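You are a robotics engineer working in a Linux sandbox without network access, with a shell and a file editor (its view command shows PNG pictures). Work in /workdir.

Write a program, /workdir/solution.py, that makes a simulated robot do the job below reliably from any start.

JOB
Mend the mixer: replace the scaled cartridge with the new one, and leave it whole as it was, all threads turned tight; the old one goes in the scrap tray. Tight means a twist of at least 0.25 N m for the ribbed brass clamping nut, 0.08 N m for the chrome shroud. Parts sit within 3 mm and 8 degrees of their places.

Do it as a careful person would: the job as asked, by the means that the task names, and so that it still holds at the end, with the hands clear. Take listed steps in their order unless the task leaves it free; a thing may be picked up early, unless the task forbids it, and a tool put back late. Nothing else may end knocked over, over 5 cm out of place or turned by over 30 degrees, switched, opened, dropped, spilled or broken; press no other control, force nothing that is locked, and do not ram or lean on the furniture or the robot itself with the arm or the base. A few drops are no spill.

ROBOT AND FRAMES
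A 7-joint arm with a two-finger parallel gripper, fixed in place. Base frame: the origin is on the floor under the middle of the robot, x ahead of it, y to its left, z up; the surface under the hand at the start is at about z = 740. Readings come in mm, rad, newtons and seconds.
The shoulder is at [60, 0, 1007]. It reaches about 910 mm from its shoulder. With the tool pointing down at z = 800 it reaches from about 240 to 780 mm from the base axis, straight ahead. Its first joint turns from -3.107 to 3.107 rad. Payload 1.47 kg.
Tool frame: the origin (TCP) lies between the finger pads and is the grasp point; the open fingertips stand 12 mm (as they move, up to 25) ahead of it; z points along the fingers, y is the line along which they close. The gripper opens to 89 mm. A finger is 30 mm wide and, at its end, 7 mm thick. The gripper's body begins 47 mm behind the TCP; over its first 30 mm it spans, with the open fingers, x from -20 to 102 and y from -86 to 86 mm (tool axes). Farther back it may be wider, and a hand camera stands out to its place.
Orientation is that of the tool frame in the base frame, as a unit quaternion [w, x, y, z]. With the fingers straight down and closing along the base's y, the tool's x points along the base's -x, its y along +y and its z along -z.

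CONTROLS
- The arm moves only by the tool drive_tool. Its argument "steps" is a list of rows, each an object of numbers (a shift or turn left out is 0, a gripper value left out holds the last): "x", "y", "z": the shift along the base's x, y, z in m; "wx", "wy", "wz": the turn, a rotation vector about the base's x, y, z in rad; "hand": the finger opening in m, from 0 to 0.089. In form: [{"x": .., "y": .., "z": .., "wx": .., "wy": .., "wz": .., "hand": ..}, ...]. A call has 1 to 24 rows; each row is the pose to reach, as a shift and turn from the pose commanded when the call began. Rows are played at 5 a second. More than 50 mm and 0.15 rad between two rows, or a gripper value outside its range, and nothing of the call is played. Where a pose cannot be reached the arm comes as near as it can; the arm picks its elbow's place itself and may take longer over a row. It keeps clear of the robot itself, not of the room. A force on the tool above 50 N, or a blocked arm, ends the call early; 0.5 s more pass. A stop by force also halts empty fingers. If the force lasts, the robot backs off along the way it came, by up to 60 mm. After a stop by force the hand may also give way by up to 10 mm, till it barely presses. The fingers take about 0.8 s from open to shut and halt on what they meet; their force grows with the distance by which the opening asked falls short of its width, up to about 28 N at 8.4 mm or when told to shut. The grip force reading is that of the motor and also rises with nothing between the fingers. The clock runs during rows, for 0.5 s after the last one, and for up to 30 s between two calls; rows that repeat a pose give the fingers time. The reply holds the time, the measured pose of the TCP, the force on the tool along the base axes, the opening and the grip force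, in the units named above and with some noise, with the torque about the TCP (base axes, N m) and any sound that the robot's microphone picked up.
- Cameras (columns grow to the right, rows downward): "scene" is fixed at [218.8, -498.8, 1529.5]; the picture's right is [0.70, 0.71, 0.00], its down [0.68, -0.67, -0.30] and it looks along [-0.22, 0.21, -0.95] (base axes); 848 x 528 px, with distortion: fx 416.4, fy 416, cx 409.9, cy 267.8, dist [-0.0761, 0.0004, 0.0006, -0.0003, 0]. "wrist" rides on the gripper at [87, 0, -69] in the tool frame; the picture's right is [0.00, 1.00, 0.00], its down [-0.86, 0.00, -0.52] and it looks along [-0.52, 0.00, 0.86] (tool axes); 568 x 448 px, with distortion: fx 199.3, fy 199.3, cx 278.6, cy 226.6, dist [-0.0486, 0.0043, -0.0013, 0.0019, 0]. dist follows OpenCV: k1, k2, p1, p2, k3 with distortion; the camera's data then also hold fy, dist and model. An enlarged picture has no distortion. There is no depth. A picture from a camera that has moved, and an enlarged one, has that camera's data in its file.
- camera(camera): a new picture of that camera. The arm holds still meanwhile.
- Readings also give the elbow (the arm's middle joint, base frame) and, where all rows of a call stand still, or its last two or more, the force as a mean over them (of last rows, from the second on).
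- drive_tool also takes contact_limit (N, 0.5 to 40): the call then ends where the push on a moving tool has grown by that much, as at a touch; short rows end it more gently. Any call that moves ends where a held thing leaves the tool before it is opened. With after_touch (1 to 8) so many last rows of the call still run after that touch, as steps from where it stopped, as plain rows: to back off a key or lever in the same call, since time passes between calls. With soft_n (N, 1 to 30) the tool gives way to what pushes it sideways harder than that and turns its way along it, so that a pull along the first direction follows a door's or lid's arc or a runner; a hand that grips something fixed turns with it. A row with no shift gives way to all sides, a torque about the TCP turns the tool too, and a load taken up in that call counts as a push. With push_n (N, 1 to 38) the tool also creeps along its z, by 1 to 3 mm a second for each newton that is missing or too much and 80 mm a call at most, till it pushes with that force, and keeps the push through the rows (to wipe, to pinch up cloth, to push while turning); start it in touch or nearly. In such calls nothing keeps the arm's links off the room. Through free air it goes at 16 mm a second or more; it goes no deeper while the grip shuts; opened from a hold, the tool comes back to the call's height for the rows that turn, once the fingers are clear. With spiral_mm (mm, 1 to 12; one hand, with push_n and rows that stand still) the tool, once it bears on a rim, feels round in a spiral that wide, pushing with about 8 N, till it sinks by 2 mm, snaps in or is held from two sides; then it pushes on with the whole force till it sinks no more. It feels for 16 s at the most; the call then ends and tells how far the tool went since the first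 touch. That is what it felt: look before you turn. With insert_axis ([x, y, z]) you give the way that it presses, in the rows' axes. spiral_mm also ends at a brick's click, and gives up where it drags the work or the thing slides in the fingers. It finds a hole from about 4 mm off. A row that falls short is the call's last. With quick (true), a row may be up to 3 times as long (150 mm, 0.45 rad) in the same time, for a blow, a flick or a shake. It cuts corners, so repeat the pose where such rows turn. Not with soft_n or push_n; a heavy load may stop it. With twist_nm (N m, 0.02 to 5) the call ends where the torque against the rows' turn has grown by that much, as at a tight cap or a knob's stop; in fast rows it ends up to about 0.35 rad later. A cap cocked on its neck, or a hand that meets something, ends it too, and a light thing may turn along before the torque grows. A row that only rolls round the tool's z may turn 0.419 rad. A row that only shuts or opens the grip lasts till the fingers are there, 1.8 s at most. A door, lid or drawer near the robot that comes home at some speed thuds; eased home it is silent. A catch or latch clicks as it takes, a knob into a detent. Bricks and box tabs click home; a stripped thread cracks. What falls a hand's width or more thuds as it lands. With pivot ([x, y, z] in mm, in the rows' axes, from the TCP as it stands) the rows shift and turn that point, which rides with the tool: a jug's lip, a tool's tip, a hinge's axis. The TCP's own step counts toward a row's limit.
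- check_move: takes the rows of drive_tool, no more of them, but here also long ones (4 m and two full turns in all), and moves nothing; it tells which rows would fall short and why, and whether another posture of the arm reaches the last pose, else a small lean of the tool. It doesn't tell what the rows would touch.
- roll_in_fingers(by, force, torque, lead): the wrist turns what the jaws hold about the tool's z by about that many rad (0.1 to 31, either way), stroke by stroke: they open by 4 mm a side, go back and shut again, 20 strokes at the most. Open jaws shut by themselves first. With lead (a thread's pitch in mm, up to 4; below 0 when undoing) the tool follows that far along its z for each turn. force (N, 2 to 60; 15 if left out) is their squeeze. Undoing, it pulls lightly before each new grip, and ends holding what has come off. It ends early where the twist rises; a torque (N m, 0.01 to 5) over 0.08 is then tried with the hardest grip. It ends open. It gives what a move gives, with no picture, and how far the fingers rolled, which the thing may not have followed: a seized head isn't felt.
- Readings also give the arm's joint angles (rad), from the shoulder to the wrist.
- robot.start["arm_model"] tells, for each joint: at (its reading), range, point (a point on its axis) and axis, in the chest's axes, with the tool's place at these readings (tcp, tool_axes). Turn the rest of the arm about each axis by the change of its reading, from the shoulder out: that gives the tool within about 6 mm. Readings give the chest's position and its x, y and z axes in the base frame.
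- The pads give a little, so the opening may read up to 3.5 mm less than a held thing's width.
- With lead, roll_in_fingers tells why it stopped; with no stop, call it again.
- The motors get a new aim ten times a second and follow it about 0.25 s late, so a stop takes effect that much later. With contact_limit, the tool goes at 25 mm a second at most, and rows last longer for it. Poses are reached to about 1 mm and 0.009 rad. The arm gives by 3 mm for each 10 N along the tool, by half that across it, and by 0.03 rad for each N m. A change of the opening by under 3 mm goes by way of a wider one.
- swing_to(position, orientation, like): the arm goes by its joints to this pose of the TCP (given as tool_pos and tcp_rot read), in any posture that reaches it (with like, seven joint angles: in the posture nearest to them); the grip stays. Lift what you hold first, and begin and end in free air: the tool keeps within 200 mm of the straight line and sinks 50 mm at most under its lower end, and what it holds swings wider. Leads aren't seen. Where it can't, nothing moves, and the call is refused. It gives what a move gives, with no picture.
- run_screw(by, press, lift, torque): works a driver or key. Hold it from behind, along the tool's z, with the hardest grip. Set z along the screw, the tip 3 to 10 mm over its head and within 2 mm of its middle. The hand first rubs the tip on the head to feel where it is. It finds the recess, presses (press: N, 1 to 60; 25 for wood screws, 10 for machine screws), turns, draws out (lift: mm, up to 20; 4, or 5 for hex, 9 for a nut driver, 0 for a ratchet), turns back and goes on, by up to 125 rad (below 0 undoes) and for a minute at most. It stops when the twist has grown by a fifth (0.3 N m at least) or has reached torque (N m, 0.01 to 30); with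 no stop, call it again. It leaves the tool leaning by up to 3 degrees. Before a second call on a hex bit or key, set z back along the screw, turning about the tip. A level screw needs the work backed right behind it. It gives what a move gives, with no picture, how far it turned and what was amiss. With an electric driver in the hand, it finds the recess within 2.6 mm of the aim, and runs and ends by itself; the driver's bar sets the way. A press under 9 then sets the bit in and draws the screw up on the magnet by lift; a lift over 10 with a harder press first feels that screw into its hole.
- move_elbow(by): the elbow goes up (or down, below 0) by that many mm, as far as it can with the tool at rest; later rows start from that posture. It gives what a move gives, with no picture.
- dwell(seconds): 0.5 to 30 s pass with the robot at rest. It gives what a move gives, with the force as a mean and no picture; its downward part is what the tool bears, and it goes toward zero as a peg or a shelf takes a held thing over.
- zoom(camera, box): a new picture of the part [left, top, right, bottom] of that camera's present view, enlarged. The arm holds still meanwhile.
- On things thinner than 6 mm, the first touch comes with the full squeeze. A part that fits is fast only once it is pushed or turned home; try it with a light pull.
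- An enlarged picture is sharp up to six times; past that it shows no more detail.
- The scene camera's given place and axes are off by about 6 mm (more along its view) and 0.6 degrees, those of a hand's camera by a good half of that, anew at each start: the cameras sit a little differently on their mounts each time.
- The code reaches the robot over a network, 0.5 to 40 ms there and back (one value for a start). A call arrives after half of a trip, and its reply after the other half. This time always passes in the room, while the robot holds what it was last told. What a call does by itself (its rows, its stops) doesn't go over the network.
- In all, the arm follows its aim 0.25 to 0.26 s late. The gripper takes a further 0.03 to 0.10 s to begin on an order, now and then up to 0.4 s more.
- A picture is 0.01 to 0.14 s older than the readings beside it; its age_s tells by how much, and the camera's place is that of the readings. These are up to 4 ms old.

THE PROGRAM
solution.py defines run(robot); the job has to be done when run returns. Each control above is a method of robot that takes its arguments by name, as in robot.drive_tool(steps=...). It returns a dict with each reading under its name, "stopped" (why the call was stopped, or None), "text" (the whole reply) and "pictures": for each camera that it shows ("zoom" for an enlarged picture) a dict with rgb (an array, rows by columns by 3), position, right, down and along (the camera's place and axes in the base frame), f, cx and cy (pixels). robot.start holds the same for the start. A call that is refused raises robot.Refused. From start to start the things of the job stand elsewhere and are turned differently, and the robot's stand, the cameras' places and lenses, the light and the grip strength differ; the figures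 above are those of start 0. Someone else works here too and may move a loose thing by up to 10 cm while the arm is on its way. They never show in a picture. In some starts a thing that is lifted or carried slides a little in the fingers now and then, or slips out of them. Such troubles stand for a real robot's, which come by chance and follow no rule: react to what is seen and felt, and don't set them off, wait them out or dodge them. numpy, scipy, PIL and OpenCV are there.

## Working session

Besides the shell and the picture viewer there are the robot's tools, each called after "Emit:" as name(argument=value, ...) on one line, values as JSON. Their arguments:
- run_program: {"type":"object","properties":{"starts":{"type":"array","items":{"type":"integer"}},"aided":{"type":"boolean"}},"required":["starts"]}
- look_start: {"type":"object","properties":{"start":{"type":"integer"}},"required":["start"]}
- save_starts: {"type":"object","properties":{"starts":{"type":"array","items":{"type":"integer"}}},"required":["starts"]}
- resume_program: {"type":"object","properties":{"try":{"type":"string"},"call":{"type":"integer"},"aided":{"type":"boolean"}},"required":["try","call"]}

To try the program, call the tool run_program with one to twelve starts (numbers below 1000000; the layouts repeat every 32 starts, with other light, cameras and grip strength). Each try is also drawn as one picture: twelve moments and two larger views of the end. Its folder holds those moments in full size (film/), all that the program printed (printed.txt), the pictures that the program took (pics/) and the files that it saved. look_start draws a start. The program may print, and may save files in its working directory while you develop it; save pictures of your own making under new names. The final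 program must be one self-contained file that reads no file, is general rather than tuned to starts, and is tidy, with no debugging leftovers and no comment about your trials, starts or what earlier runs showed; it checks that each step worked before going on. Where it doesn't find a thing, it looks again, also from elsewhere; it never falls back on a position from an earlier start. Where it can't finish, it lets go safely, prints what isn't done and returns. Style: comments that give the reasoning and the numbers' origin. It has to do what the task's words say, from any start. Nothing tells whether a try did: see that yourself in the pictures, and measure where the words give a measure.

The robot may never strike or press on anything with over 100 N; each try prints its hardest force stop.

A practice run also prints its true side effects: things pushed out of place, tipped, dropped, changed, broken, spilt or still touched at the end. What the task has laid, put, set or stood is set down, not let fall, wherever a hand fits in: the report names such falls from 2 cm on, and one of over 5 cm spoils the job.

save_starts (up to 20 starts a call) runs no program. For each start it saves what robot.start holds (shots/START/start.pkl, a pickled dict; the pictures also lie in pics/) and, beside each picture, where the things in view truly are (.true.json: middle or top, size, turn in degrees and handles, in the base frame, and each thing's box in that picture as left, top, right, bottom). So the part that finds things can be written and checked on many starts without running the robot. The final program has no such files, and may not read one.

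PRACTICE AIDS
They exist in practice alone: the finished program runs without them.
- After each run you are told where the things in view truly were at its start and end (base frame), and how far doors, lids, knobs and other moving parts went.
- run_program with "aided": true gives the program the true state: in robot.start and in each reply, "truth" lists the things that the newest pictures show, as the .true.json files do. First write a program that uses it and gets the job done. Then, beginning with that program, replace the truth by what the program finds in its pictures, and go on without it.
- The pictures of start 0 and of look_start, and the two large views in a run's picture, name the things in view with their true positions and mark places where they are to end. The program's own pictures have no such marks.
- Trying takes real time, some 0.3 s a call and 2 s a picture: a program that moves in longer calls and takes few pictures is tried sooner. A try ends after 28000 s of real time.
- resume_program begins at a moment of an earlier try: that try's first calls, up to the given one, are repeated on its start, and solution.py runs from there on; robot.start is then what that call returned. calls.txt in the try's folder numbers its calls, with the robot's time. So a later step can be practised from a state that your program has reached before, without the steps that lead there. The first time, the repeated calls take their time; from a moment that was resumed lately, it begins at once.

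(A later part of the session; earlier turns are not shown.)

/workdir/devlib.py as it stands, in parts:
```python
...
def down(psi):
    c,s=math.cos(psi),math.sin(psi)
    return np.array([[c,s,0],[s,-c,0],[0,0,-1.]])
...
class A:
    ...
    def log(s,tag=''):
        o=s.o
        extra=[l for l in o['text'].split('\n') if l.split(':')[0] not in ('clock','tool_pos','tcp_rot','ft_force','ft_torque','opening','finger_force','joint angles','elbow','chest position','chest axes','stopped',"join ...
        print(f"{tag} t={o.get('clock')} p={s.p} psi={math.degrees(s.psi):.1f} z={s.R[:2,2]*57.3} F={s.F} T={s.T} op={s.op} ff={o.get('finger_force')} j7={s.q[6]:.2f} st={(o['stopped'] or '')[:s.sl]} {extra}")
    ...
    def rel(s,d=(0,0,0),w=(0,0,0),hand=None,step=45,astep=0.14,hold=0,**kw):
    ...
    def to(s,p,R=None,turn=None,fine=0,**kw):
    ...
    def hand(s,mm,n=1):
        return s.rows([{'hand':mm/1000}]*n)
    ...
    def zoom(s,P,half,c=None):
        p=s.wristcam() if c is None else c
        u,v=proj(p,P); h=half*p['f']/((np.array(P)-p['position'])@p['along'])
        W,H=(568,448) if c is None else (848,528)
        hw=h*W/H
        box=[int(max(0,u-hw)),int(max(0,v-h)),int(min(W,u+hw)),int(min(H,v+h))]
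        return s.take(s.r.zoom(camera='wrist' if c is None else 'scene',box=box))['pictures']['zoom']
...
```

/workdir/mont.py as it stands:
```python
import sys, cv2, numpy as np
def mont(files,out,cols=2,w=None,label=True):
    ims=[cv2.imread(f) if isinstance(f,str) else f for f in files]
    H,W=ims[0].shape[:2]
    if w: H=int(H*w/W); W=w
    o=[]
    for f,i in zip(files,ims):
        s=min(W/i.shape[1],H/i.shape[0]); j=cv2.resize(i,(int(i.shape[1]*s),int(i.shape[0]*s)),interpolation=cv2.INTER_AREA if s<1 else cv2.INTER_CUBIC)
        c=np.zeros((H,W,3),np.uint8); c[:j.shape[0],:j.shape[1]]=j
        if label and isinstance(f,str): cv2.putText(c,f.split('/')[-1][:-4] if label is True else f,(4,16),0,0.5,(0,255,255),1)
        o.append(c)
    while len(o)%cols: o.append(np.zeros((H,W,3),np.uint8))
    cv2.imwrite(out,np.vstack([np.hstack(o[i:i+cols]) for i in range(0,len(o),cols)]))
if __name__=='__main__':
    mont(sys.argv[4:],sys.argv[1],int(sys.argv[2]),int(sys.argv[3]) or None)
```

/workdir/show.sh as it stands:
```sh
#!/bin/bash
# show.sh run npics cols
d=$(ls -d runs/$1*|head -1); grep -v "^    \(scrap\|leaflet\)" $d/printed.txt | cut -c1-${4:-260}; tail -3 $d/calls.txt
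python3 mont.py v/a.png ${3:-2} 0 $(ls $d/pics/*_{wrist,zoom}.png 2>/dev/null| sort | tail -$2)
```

Emit:
resume_program(try="runs/007_start2", call=83, aided=true)

```text
start 2: the program ran to its end; ended at 339 s after 53 calls; force stops 0; side effects: none; picture: runs/008_start2/film.png
truly, at the start (base frame, mm): new cartridge middle [274.0, -606.0, 776.0], turned -1.0 degrees; chrome mixer lever middle [379.0, -515.0, 891.0], turned -180.0 degrees; chrome shroud middle [350.0, -515.0, 847.0], turned 180.0 degrees; scrap top [57.0, -535.0, 744.0], turned 175.0 degrees; scrap tray middle [57.0, -535.0, 757.0], turned 175.0 degrees
truly, at the end (base frame, mm): new cartridge middle [274.0, -606.0, 776.0], turned -1.0 degrees; white slip washer middle [350.0, -515.0, 856.0], turned -180.0 degrees; red stop ring middle [230.0, -400.0, 743.0], turned -180.0 degrees; chrome mixer lever middle [409.0, -379.0, 756.0], turned -179.0 degrees; ribbed brass clamping nut middle [170.0, -420.0, 756.0], turned 180.0 degrees; chrome shroud middle [305.0, -378.0, 767.0], turned 25.0 degrees; scaled cartridge middle [350.0, -514.0, 856.0], turned -180.0 degrees; scrap top [57.0, -535.0, 744.0], turned 175.0 degrees; scrap tray middle [57.0, -535.0, 757.0], turned 175.0 degrees; leaflet middle [622.0, -788.0, 873.0], turned -164.0 degrees
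'tilt': 0, 'foot_top_z': [854.0, 859.0]}
    red stop ring {'centre': [230.0, -400.0, 743.0], 'size': [33.0, 33.0, 7.0], 'yaw': -180.0, 'tilt': 0, 'foot_top_z': [740.0, 747.0]}
    chrome mixer lever {'centre': [409.0, -379.0, 756.0], 'size': [101.0, 43.0, 31.0], 'yaw': -179.0, 'tilt': 0, 'foot_top_z': [740.0, 771.0]}
    ribbed brass clamping nut {'centre': [350.0, -514.0, 932.0], 'size': [46.0, 46.0, 33.0], 'yaw': 13.0, 'tilt': 0, 'foot_top_z': [916.0, 949.0]}
    chrome shroud {'centre': [305.0, -378.0, 767.0], 'size': [53.0, 53.0, 54.0], 'yaw': 25.0, 'tilt': 0, 'foot_top_z': [740.0, 794.0]}
    scaled cartridge {'centre': [350.0, -514.0, 856.0], 'size': [35.0, 38.0, 72.0], 'yaw': -180.0, 'tilt': 0, 'foot_top_z': [820.0, 892.0]}
    scrap {'top': [57.0, -535.0, 744.0], 'size': [124.0, 94.0], 'yaw': 175.0}
    scrap tray {'centre': [57.0, -535.0, 757.0], 'size': [130.0, 100.0, 35.0], 'yaw': 175.0, 'tilt': 0, 'foot_top_z': [740.0, 775.0]}
    leaflet {'centre': [622.0, -788.0, 873.0], 'size': [420.0, 193.0, 265.0], 'yaw': -164.0, 'tilt': 0, 'foot_top_z': [740.0, 1005.0]}
touch t=324.4 p=[ 169.8 -419.8  772.8] psi=-89.8 z=[0.16 0.  ] F=[ 1.  -0.6  0.5] T=[-0.01  0.02 -0.02] op=46.4 ff=27.6 j7=0.20 st=stopped in row 5: the force on the tool changed by as much as was asked; the commanded pose now lies []
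    new cartridge {'centre': [274.0, -606.0, 776.0], 'size': [35.0, 38.0, 72.0], 'yaw': -1.0, 'tilt': 0, 'foot_top_z': [740.0, 812.0]}
    white slip washer {'centre': [350.0, -515.0, 856.0], 'size': [33.0, 33.0, 5.0], 'yaw': -180.0, 'tilt': 0, 'foot_top_z': [854.0, 859.0]}
    red stop ring {'centre': [230.0, -400.0, 743.0], 'size': [33.0, 33.0, 7.0], 'yaw': -180.0, 'tilt': 0, 'foot_top_z': [740.0, 747.0]}
    chrome mixer lever {'centre': [409.0, -379.0, 756.0], 'size': [101.0, 43.0, 31.0], 'yaw': -179.0, 'tilt': 0, 'foot_top_z': [740.0, 771.0]}
    chrome shroud {'centre': [305.0, -378.0, 767.0], 'size': [53.0, 53.0, 54.0], 'yaw': 25.0, 'tilt': 0, 'foot_top_z': [740.0, 794.0]}
    scaled cartridge {'centre': [350.0, -514.0, 856.0], 'size': [35.0, 38.0, 72.0], 'yaw': -180.0, 'tilt': 0, 'foot_top_z': [820.0, 892.0]}
    scrap {'top': [57.0, -535.0, 744.0], 'size': [124.0, 94.0], 'yaw': 175.0}
    scrap tray {'centre': [57.0, -535.0, 757.0], 'size': [130.0, 100.0, 35.0], 'yaw': 175.0, 'tilt': 0, 'foot_top_z': [740.0, 775.0]}
    leaflet {'centre': [622.0, -788.0, 873.0], 'size': [420.0, 193.0, 265.0], 'yaw': -164.0, 'tilt': 0, 'foot_top_z': [740.0, 1005.0]}
```

```bash
cd /workdir; ./show.sh 008 12 4 200 | head -40
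```

```text
touch t=166.2 p=[ 299.4 -380.4  787.8] psi=-90.2 z=[-0.08  0.08] F=[ 0.4 -0.6 -0.9] T=[ 0.04 -0.01  0.01] op=52.9 ff=28.0 j7=0.50 st=stopped in row 2: the force on the tool changed by as much as was a
at t=182.1 p=[ 349.2 -514.9  888.3] psi=-89.8 z=[-0.    0.16] F=[-0.1 -0.4 -0.2] T=[-0.04  0.01 -0.02] op=48.0 ff=0.0 j7=0.46 st= []
grip t=183.6 p=[ 349.3 -514.9  888.3] psi=-89.8 z=[-0.    0.16] F=[ 0.4  1.2 -0.2] T=[ 0.02 -0.02 -0.02] op=32.6 ff=28.2 j7=0.46 st= ['mean force: [-0.03, 0.03, -0.05]']
pull t=184.7 p=[ 349.6 -514.7  890.5] psi=-89.8 z=[-0.    0.16] F=[-0.4 -0.1  0.7] T=[0.01 0.01 0.02] op=32.6 ff=27.4 j7=0.46 st= ['mean force: [-0.05, -0.01, 0.27]']
pull t=185.8 p=[ 349.6 -514.9  892.7] psi=-89.8 z=[-0.    0.16] F=[0.3 0.9 0.4] T=[-0.03  0.   -0.01] op=32.6 ff=27.9 j7=0.46 st= ['mean force: [-0.1, -0.02, 0.07]']
pull t=186.9 p=[ 349.6 -515.3  894.5] psi=-89.8 z=[-0.    0.16] F=[ 1.6  0.6 -0.5] T=[ 0.04  0.   -0.01] op=32.6 ff=27.8 j7=0.46 st= ['mean force: [0.48, 0.71, 0.07]']
pull t=188.1 p=[ 349.6 -515.3  896.5] psi=-89.8 z=[-0.    0.16] F=[ 0.2  0.7 -0.2] T=[ 0.01 -0.02 -0.01] op=32.6 ff=28.4 j7=0.46 st= ['mean force: [0.3, 0.48, -0.14]']
up t=189.2 p=[ 349.5 -514.8  936.7] psi=-89.8 z=[ 0. -0.] F=[ 0.2 -0.2 -0.2] T=[-0.01  0.01  0.02] op=32.6 ff=27.7 j7=0.47 st= ['mean force: [-0.16, 0.22, 0.6]']
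{'name': 'red stop ring', 'centre': [350.0, -515.0, 915.0], 'size': [33.0, 33.0, 7.0], 'yaw': -180.0, 'tilt': 0, 'foot_top_z': [912.0, 919.0]}
touch t=193.9 p=[ 230.1 -399.6  765.4] psi=-89.8 z=[ 0. -0.] F=[0.1 0.6 0.5] T=[-0.02 -0.02  0.01] op=32.6 ff=27.8 j7=0.34 st=stopped in row 6: the force on the tool changed by as much as was asked; t
at t=200.5 p=[ 350.2 -514.5  862.5] psi=-90.1 z=[-0.08  0.24] F=[-0.5 -0.7 -0.8] T=[ 0.01 -0.01  0.01] op=65.6 ff=0.1 j7=0.47 st= []
grip t=202.2 p=[ 350.  -514.5  862.6] psi=-90.1 z=[-0.08  0.24] F=[-1.4  0.5  1.3] T=[-0.13  0.13 -0.11] op=46.3 ff=28.0 j7=0.47 st= ['mean force: [-0.29, 0.13, 0.46]']
roll t=228.3 p=[ 349.9 -514.9  864.4] psi=90.6 z=[ 0.24 -0.08] F=[-0.2 -0.3 -0.4] T=[-0.01  0.01  0.  ] op=69.8 ff=0.0 j7=-2.54 st= ['mean force: [-0.21, 0.1, 0.06]', 'fingers rolled: -6.301', 'stroke
{'name': 'ribbed brass clamping nut', 'centre': [350.0, -515.0, 848.0], 'size': [46.0, 46.0, 33.0], 'yaw': -179.0, 'tilt': 0, 'foot_top_z': [831.0, 864.0]}
roll t=261.4 p=[ 350.  -514.9  866. ] psi=92.1 z=[-0.25  0.4 ] F=[ 1.1 -1.  -0.2] T=[-0.02 -0.01 -0.02] op=69.8 ff=0.1 j7=-2.60 st= ['mean force: [-0.07, 0.21, -0.01]', 'fingers rolled: -6.301', 'stro
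{'name': 'ribbed brass clamping nut', 'centre': [350.0, -515.0, 849.0], 'size': [46.0, 46.0, 33.0], 'yaw': -178.0, 'tilt': 0, 'foot_top_z': [833.0, 866.0]}
roll t=295.5 p=[ 349.6 -514.6  867.3] psi=93.4 z=[0. 0.] F=[-1.2  0.1  0.4] T=[ 0.02 -0.01  0.01] op=69.8 ff=0.0 j7=-2.64 st= ['mean force: [0.01, 0.08, -0.04]', 'fingers rolled: -6.301', 'strokes: 3'
{'name': 'ribbed brass clamping nut', 'centre': [350.0, -515.0, 851.0], 'size': [46.0, 46.0, 33.0], 'yaw': -177.0, 'tilt': 0, 'foot_top_z': [834.0, 867.0]}
roll t=313.0 p=[ 350.1 -514.7  872.9] psi=103.4 z=[ 0.27 -0.21] F=[-0.4 -0.3 -1.3] T=[-0.02  0.    0.  ] op=46.4 ff=28.1 j7=-2.81 st=it has come off its thread and is still held ['fingers rolled: -3.3
{'name': 'ribbed brass clamping nut', 'centre': [350.0, -514.0, 857.0], 'size': [46.0, 46.0, 33.0], 'yaw': 13.0, 'tilt': 0, 'foot_top_z': [840.0, 873.0]}
pull t=314.1 p=[ 350.1 -514.6  877.8] psi=103.4 z=[ 0.27 -0.21] F=[-0.1 -0.2 -0.2] T=[ 0.   -0.02 -0.01] op=46.4 ff=27.5 j7=-2.81 st= ['mean force: [0.06, -0.02, -0.66]']
up t=315.4 p=[ 350.2 -514.4  948.7] psi=103.4 z=[ 0.27 -0.21] F=[ 0.   0.3 -1.2] T=[0.02 0.   0.  ] op=46.4 ff=27.3 j7=-2.82 st= ['mean force: [0.14, 0.09, -0.6]']
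    new cartridge {'centre': [274.0, -606.0, 776.0], 'size': [35.0, 38.0, 72.0], 'yaw': -1.0, 'tilt': 0, 'foot_top_z': [740.0, 812.0]}
    white slip washer {'centre': [350.0, -515.0, 856.0], 'size': [33.0, 33.0, 5.0], 'yaw': -180.0, 'tilt': 0, 'foot_top_z': [854.0, 859.0]}
    red stop ring {'centre': [230.0, -400.0, 743.0], 'size': [33.0, 33.0, 7.0], 'yaw': -180.0, 'tilt': 0, 'foot_top_z': [740.0, 747.0]}
    chrome mixer lever {'centre': [409.0, -379.0, 756.0], 'size': [101.0, 43.0, 31.0], 'yaw': -179.0, 'tilt': 0, 'foot_top_z': [740.0, 771.0]}
    ribbed brass clamping nut {'centre': [350.0, -514.0, 932.0], 'size': [46.0, 46.0, 33.0], 'yaw': 13.0, 'tilt': 0, 'foot_top_z': [916.0, 949.0]}
    chrome shroud {'centre': [305.0, -378.0, 767.0], 'size': [53.0, 53.0, 54.0], 'yaw': 25.0, 'tilt': 0, 'foot_top_z': [740.0, 794.0]}
    scaled cartridge {'centre': [350.0, -514.0, 856.0], 'size': [35.0, 38.0, 72.0], 'yaw': -180.0, 'tilt': 0, 'foot_top_z': [820.0, 892.0]}
touch t=324.4 p=[ 169.8 -419.8  772.8] psi=-89.8 z=[0.16 0.  ] F=[ 1.  -0.6  0.5] T=[-0.01  0.02 -0.02] op=46.4 ff=27.6 j7=0.20 st=stopped in row 5: the force on the tool changed by as much as was ask
    new cartridge {'centre': [274.0, -606.0, 776.0], 'size': [35.0, 38.0, 72.0], 'yaw': -1.0, 'tilt': 0, 'foot_top_z': [740.0, 812.0]}
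    white slip washer {'centre': [350.0, -515.0, 856.0], 'size': [33.0, 33.0, 5.0], 'yaw': -180.0, 'tilt': 0, 'foot_top_z': [854.0, 859.0]}
    red stop ring {'centre': [230.0, -400.0, 743.0], 'size': [33.0, 33.0, 7.0], 'yaw': -180.0, 'tilt': 0, 'foot_top_z': [740.0, 747.0]}
    chrome mixer lever {'centre': [409.0, -379.0, 756.0], 'size': [101.0, 43.0, 31.0], 'yaw': -179.0, 'tilt': 0, 'foot_top_z': [740.0, 771.0]}
    chrome shroud {'centre': [305.0, -378.0, 767.0], 'size': [53.0, 53.0, 54.0], 'yaw': 25.0, 'tilt': 0, 'foot_top_z': [740.0, 794.0]}
    scaled cartridge {'centre': [350.0, -514.0, 856.0], 'size': [35.0, 38.0, 72.0], 'yaw': -180.0, 'tilt': 0, 'foot_top_z': [820.0, 892.0]}
134 335.7 s zoom
135 338.6 s drive_tool
136 338.6 s zoom
```

View /workdir/v/a.png

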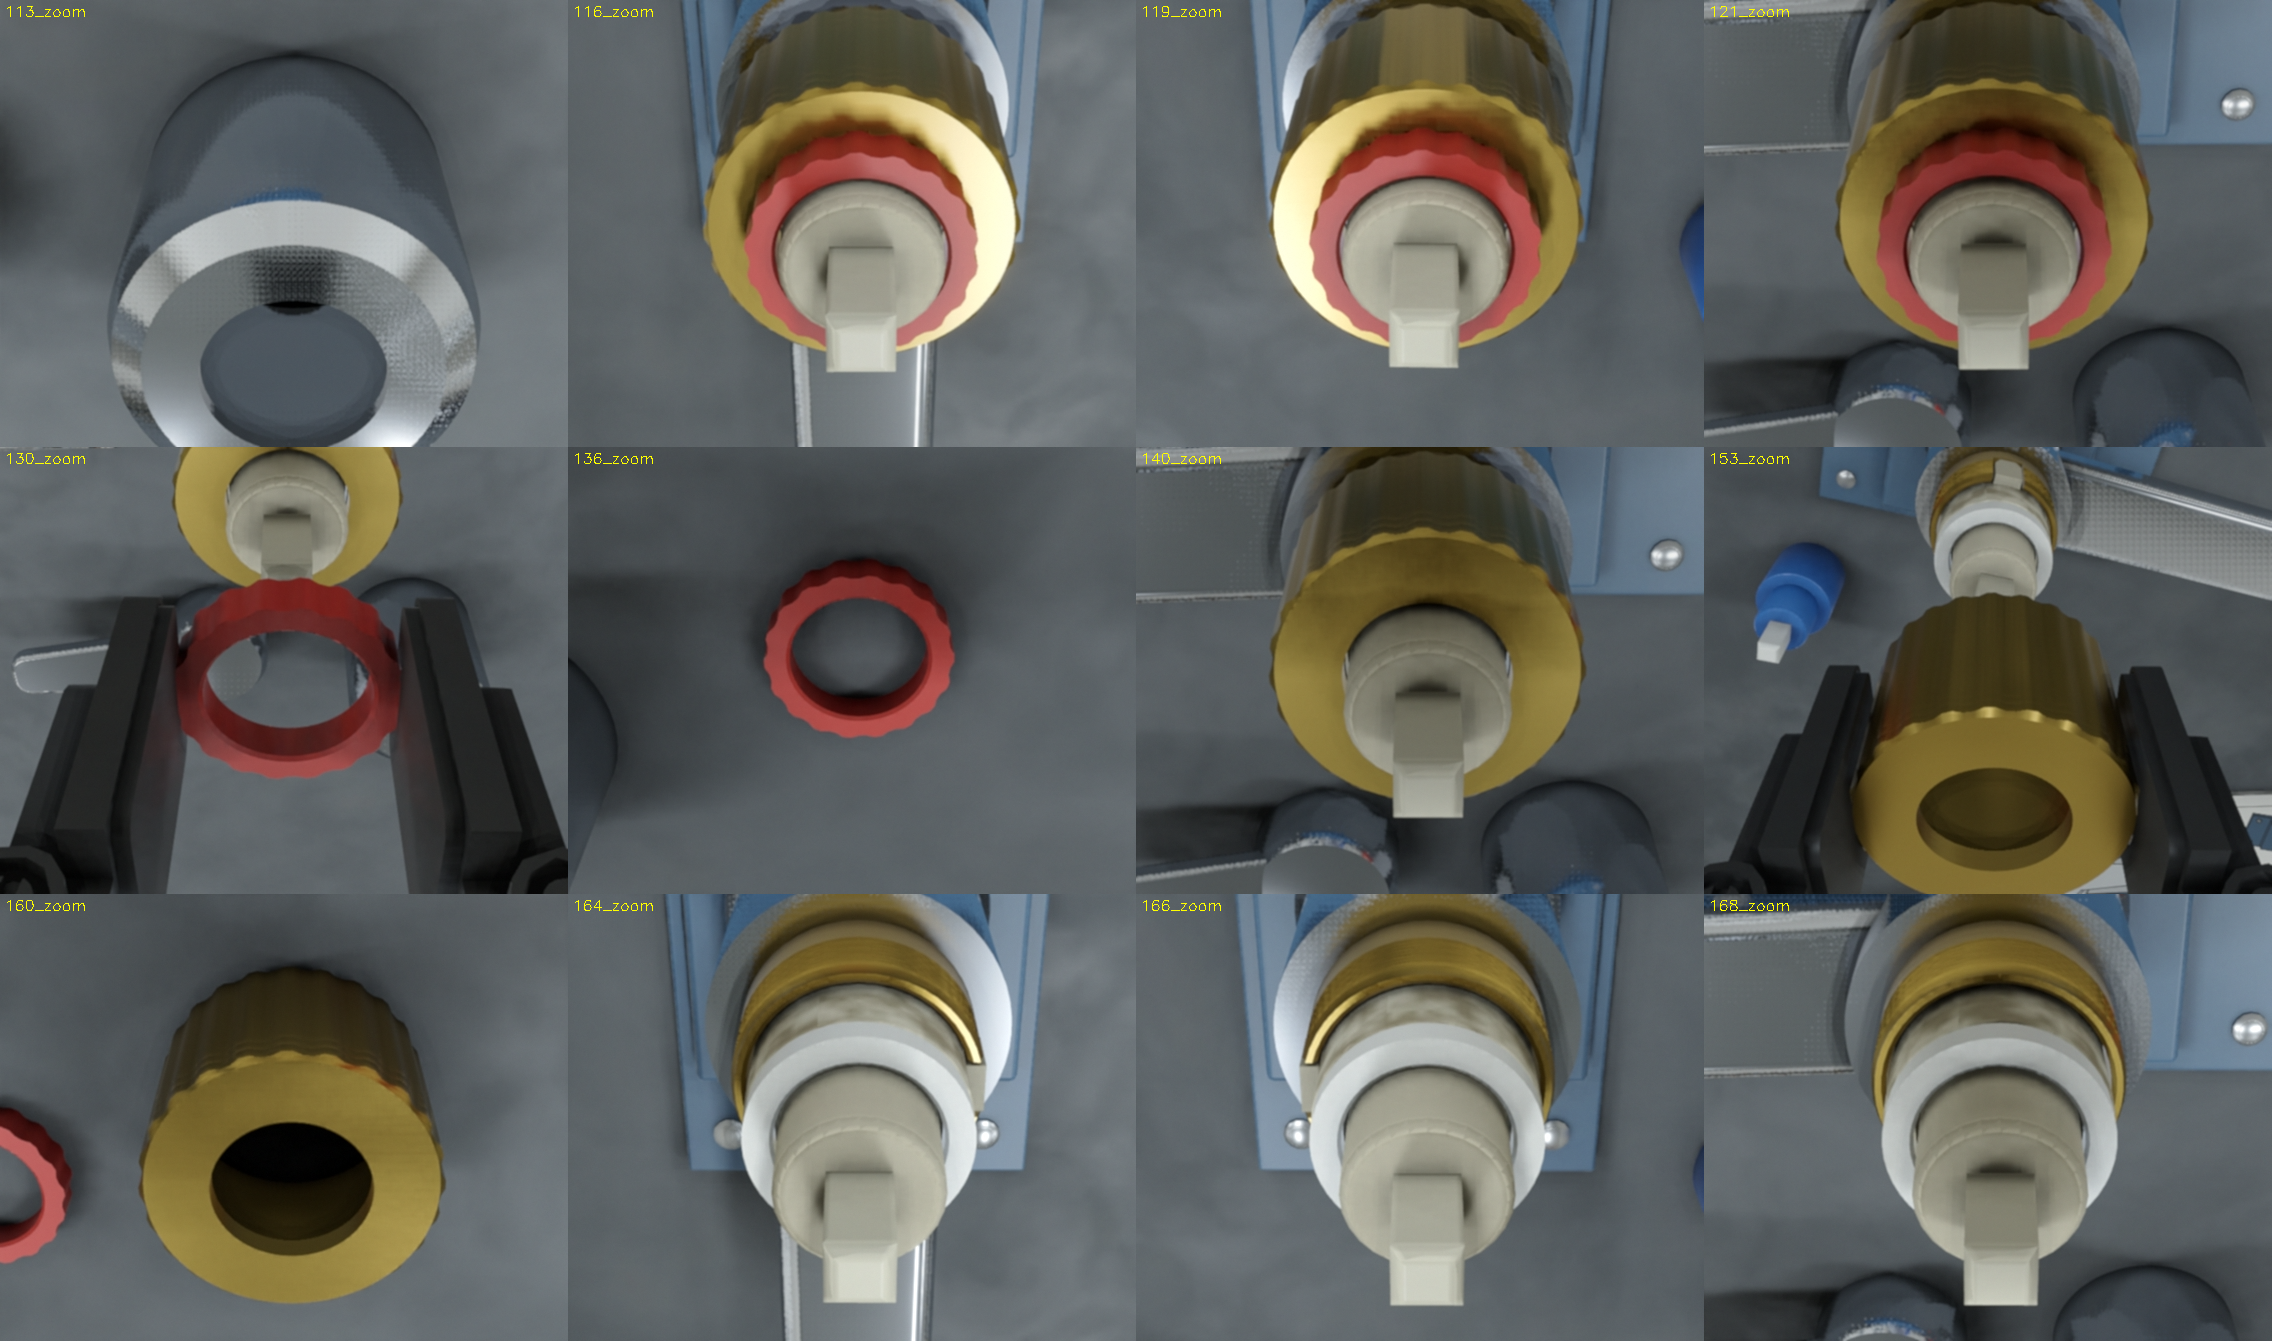

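```bash
cd /workdir
cat > exp.py <<'E'
def T(a,n):
    t=a.truth.get(n); print('     ',n,t and (t['centre'],t['yaw'],t['tilt'],t['foot_top_z']))
def park(a,xy,z,op,psi=None):
    R=a.R if psi is None else down(psi)
    a.to([xy[0],xy[1],a.p[2]],R); a.to([xy[0],xy[1],z+6],R)
    a.rel([0,0,-12],step=2,contact_limit=3); a.log('touch')
    a.hand(op,2); a.rel([0,0,50],hand=89); a.zoom([xy[0],xy[1],750],40); a.rel([0,0,950-a.p[2]])
def run(robot):
    a=A(robot); a.sl=30
    M=np.array([350,-515,0.]); D=down(math.radians(-90))
    a.to(M+[0,0,880],D,hand=48); a.log('at')
    a.hand(0,3); a.log('grip')
    a.rel([0,0,5],hold=2); a.log('pull')
    a.rel([0,0,50],hold=2); a.log('up'); a.zoom(a.p+[0,0,-25],35); T(a,'white slip washer')
    park(a,[240,-470],766,48)
    a.to(M+[0,0,935],D); a.zoom(M+[0,0,860],35)
    D=down(math.pi)
    a.to(M+[0,0,935],D)
    a.to(M+[0,0,881],D,hand=45); a.log('at')
    a.hand(0,3); a.log('grip')
    for k in range(5):
        a.rel([0,0,2],hold=2); a.log('pull')
    a.rel([0,0,70],hold=2); a.log('up'); a.zoom(a.p+[0,0,-40],50);  T(a,'scaled cartridge')
    park(a,[57,-535],805,45)
    T(a,'scaled cartridge')
    for ps in (180,90):
        a.to(M+[0,0,950],down(math.radians(ps))); a.to(M+[0,0,900]); a.zoom(M+[0,0,835],35)
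    C=np.array([274,-606,0.])
    a.to(M+[0,0,950]); a.to(C+[0,0,950],down(math.radians(-1))); a.to(C+[0,0,801],hand=45); a.log('at')
    a.hand(0,3); a.log('grip'); a.zoom(a.p+[0,0,-30],45); T(a,'new cartridge')
    a.rel([0,0,150]); a.to(M+[0,0,950],down(math.pi)); a.to(M+[0,0,910],down(math.pi));a.log('over'); a.zoom(a.p+[0,0,-50],45); T(a,'new cartridge')
    a.rel([0,0,-35],step=2,contact_limit=6); a.log('in');  a.zoom(a.p+[0,0,-40],45); T(a,'new cartridge')
E
cat devlib.py exp.py > solution.py
```

```text
(no output)
```

Emit:
resume_program(try="runs/008_start2", call=136, aided=true)

```text
start 2: the program ran to its end; ended at 420 s after 49 calls; force stops 1, the hardest at 55 N; side effects: mx new is still touched; picture: runs/009_start2/film.png
truly, at the start (base frame, mm): new cartridge middle [274.0, -606.0, 776.0], turned -1.0 degrees; chrome mixer lever middle [379.0, -515.0, 891.0], turned -180.0 degrees; chrome shroud middle [350.0, -515.0, 847.0], turned 180.0 degrees; scrap top [57.0, -535.0, 744.0], turned 175.0 degrees; scrap tray middle [57.0, -535.0, 757.0], turned 175.0 degrees
truly, at the end (base frame, mm): new cartridge middle [352.0, -523.0, 928.0], turned -179.0 degrees; white slip washer middle [709.0, -636.0, 742.0], turned -17.0 degrees; red stop ring middle [205.0, -453.0, 743.0], turned 180.0 degrees; chrome mixer lever middle [409.0, -379.0, 756.0], turned -179.0 degrees; ribbed brass clamping nut middle [241.0, -474.0, 756.0], turned -180.0 degrees; chrome shroud middle [308.0, -378.0, 767.0], turned 30.0 degrees; scaled cartridge middle [350.0, -514.0, 856.0], turned -180.0 degrees; scrap top [57.0, -535.0, 744.0], turned 175.0 degrees; scrap tray middle [57.0, -535.0, 757.0], turned 175.0 degrees; leaflet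 middle [622.0, -788.0, 873.0], turned -164.0 degrees
.11 0.  ] F=[ 0.2 -0.8  0.2] T=[0. 0. 0.] op=44.3 ff=0.0 j7=2.02 st= []
grip t=376.2 p=[ 350.2 -514.7  880.8] psi=-179.7 z=[-0.    0.11] F=[ 0.1  0.1 -0.2] T=[-0.01  0.03  0.01] op=33.0 ff=28.0 j7=2.02 st= ['mean force: [0.09, 0.18, 0.07]']
pull t=377.4 p=[ 350.3 -514.9  882.6] psi=-179.7 z=[-0.    0.11] F=[ 0.2 -0.1 -0.3] T=[-0.01 -0.01  0.03] op=33.0 ff=27.6 j7=2.02 st= ['mean force: [-0.19, 0.05, -0.05]']
pull t=378.5 p=[ 350.5 -515.   884.5] psi=-179.7 z=[-0.    0.11] F=[-0.2 -0.1  0. ] T=[ 0.01  0.02 -0.02] op=33.0 ff=28.0 j7=2.02 st= ['mean force: [-0.04, 0.11, -0.08]']
pull t=379.6 p=[ 350.3 -514.8  886.5] psi=-179.7 z=[-0.    0.11] F=[ 0.8 -0.1 -0.1] T=[-0.03 -0.02  0.02] op=33.0 ff=28.2 j7=2.02 st= ['mean force: [0.12, -0.05, 0.15]']
pull t=380.7 p=[ 350.1 -514.8  888.3] psi=-179.7 z=[-0.    0.11] F=[-0.1 -0.8  0. ] T=[-0.04 -0.01  0.01] op=33.0 ff=27.5 j7=2.02 st= ['mean force: [0.02, 0.13, 0.25]']
pull t=381.9 p=[ 350.3 -514.8  890.4] psi=-179.7 z=[-0.    0.11] F=[ 0.5  0.3 -0.4] T=[-0.03  0.04 -0.05] op=33.0 ff=28.1 j7=2.02 st= ['mean force: [-0.16, 0.13, -0.08]']
up t=383.4 p=[ 350.7 -514.7  962. ] psi=-179.7 z=[-0.    0.11] F=[-0.1  0.2  1. ] T=[ 0.01 -0.02 -0.01] op=0.3 ff=21.8 j7=2.03 st=stopped in row 4: the held thi ['mean force: [-0.06, 0.4, 0.3]', 'heard: thud']
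      scaled cartridge ([350.0, -513.0, 856.0], 180.0, 0, [820.0, 892.0])
touch t=388.6 p=[  55.9 -536.   799. ] psi=-179.5 z=[-0.23 -0.  ] F=[-0.5  0.7 -0.5] T=[0.   0.   0.03] op=0.3 ff=21.9 j7=1.41 st= []
      scaled cartridge ([350.0, -513.0, 856.0], 180.0, 0, [820.0, 892.0])
at t=409.1 p=[ 273.9 -605.7  800.4] psi=-1.0 z=[0.23 0.11] F=[ 0.5 -0.6 -0.1] T=[-0.02  0.02  0.01] op=45.4 ff=0.0 j7=-1.12 st= []
grip t=410.7 p=[ 274.  -605.8  800.7] psi=-1.0 z=[ 0.23 -0.  ] F=[-0.1 -0.4  0. ] T=[-0.01  0.04 -0.03] op=24.1 ff=27.8 j7=-1.12 st= ['mean force: [-0.1, -0.01, -0.03]']
      new cartridge ([274.0, -607.0, 776.0], -1.0, 0, [740.0, 812.0])
over t=418.3 p=[ 352.1 -523.2  951.7] psi=179.4 z=[ 1.14 -1.15] F=[ 0.1 -0.3  0.4] T=[0.02 0.03 0.01] op=24.1 ff=28.0 j7=2.02 st=stopped in row 1: the force on ['stops so far: 1, the hardest at 55 N']
      new cartridge ([352.0, -522.0, 928.0], -179.0, 0, [892.0, 964.0])
in t=419.6 p=[ 352.2 -524.   951.7] psi=179.6 z=[ 1.26 -1.27] F=[-0.1  0.3  1.6] T=[0.04 0.01 0.01] op=24.1 ff=28.2 j7=2.01 st=stopped in row 4: the force on ['stops so far: 1, the hardest at 55 N']
      new cartridge ([352.0, -523.0, 928.0], -179.0, 0, [892.0, 964.0])
```

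```bash
cd /workdir; ./show.sh 009 12 4 180 | head -40
```

```text
at t=357.5 p=[ 350.7 -515.1  879.9] psi=-89.8 z=[-0.24  0.08] F=[-0.4  0.2  0.6] T=[ 0.   -0.01  0.01] op=48.1 ff=0.1 j7=0.53 st= []
grip t=358.8 p=[ 350.3 -514.7  879.6] psi=-89.7 z=[-0.32  0.16] F=[-0.1  0.8  0. ] T=[ 0.01 -0.02 -0.01] op=47.2 ff=27.9 j7=0.53 st= ['mean force: [-0.08, 0.37, 0.08]']
pull t=359.9 p=[ 350.4 -515.2  884.5] psi=-89.7 z=[-0.32  0.16] F=[ 0.   0.5 -1.2] T=[ 0.01  0.04 -0.01] op=47.2 ff=27.5 j7=0.53 st= ['mean force: [0.09, -0.77, -2.72]']
up t=361.2 p=[ 350.1 -515.4  935.4] psi=-89.8 z=[-0.32  0.16] F=[ 0.3  0.3 -0.5] T=[-0.05  0.    0.02] op=47.2 ff=27.0 j7=0.52 st= ['mean force: [-0.36, 0.25, -0.38]']
      white slip washer ([350.0, -515.0, 856.0], -180.0, 0, [854.0, 859.0])
touch t=365.3 p=[ 241.3 -473.5  784. ] psi=-89.8 z=[ 0.   -0.32] F=[-0.2  0.7  1. ] T=[0.04 0.   0.02] op=46.6 ff=25.1 j7=0.37 st=stopped in row 1: the force on []
at t=374.7 p=[ 350.7 -515.   881.9] psi=-179.7 z=[0.11 0.  ] F=[ 0.2 -0.8  0.2] T=[0. 0. 0.] op=44.3 ff=0.0 j7=2.02 st= []
grip t=376.2 p=[ 350.2 -514.7  880.8] psi=-179.7 z=[-0.    0.11] F=[ 0.1  0.1 -0.2] T=[-0.01  0.03  0.01] op=33.0 ff=28.0 j7=2.02 st= ['mean force: [0.09, 0.18, 0.07]']
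pull t=377.4 p=[ 350.3 -514.9  882.6] psi=-179.7 z=[-0.    0.11] F=[ 0.2 -0.1 -0.3] T=[-0.01 -0.01  0.03] op=33.0 ff=27.6 j7=2.02 st= ['mean force: [-0.19, 0.05, -0.05]']
pull t=378.5 p=[ 350.5 -515.   884.5] psi=-179.7 z=[-0.    0.11] F=[-0.2 -0.1  0. ] T=[ 0.01  0.02 -0.02] op=33.0 ff=28.0 j7=2.02 st= ['mean force: [-0.04, 0.11, -0.08]']
pull t=379.6 p=[ 350.3 -514.8  886.5] psi=-179.7 z=[-0.    0.11] F=[ 0.8 -0.1 -0.1] T=[-0.03 -0.02  0.02] op=33.0 ff=28.2 j7=2.02 st= ['mean force: [0.12, -0.05, 0.15]']
pull t=380.7 p=[ 350.1 -514.8  888.3] psi=-179.7 z=[-0.    0.11] F=[-0.1 -0.8  0. ] T=[-0.04 -0.01  0.01] op=33.0 ff=27.5 j7=2.02 st= ['mean force: [0.02, 0.13, 0.25]']
pull t=381.9 p=[ 350.3 -514.8  890.4] psi=-179.7 z=[-0.    0.11] F=[ 0.5  0.3 -0.4] T=[-0.03  0.04 -0.05] op=33.0 ff=28.1 j7=2.02 st= ['mean force: [-0.16, 0.13, -0.08]']
up t=383.4 p=[ 350.7 -514.7  962. ] psi=-179.7 z=[-0.    0.11] F=[-0.1  0.2  1. ] T=[ 0.01 -0.02 -0.01] op=0.3 ff=21.8 j7=2.03 st=stopped in row 4: the held thi ['mean force: [-0.0
      scaled cartridge ([350.0, -513.0, 856.0], 180.0, 0, [820.0, 892.0])
touch t=388.6 p=[  55.9 -536.   799. ] psi=-179.5 z=[-0.23 -0.  ] F=[-0.5  0.7 -0.5] T=[0.   0.   0.03] op=0.3 ff=21.9 j7=1.41 st= []
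      scaled cartridge ([350.0, -513.0, 856.0], 180.0, 0, [820.0, 892.0])
at t=409.1 p=[ 273.9 -605.7  800.4] psi=-1.0 z=[0.23 0.11] F=[ 0.5 -0.6 -0.1] T=[-0.02  0.02  0.01] op=45.4 ff=0.0 j7=-1.12 st= []
grip t=410.7 p=[ 274.  -605.8  800.7] psi=-1.0 z=[ 0.23 -0.  ] F=[-0.1 -0.4  0. ] T=[-0.01  0.04 -0.03] op=24.1 ff=27.8 j7=-1.12 st= ['mean force: [-0.1, -0.01, -0.03]']
      new cartridge ([274.0, -607.0, 776.0], -1.0, 0, [740.0, 812.0])
over t=418.3 p=[ 352.1 -523.2  951.7] psi=179.4 z=[ 1.14 -1.15] F=[ 0.1 -0.3  0.4] T=[0.02 0.03 0.01] op=24.1 ff=28.0 j7=2.02 st=stopped in row 1: the force on ['stops so far: 1, t
      new cartridge ([352.0, -522.0, 928.0], -179.0, 0, [892.0, 964.0])
in t=419.6 p=[ 352.2 -524.   951.7] psi=179.6 z=[ 1.26 -1.27] F=[-0.1  0.3  1.6] T=[0.04 0.01 0.01] op=24.1 ff=28.2 j7=2.01 st=stopped in row 4: the force on ['stops so far: 1, the
      new cartridge ([352.0, -523.0, 928.0], -179.0, 0, [892.0, 964.0])
183 418.3 s zoom
184 419.6 s drive_tool
185 419.6 s zoom
```

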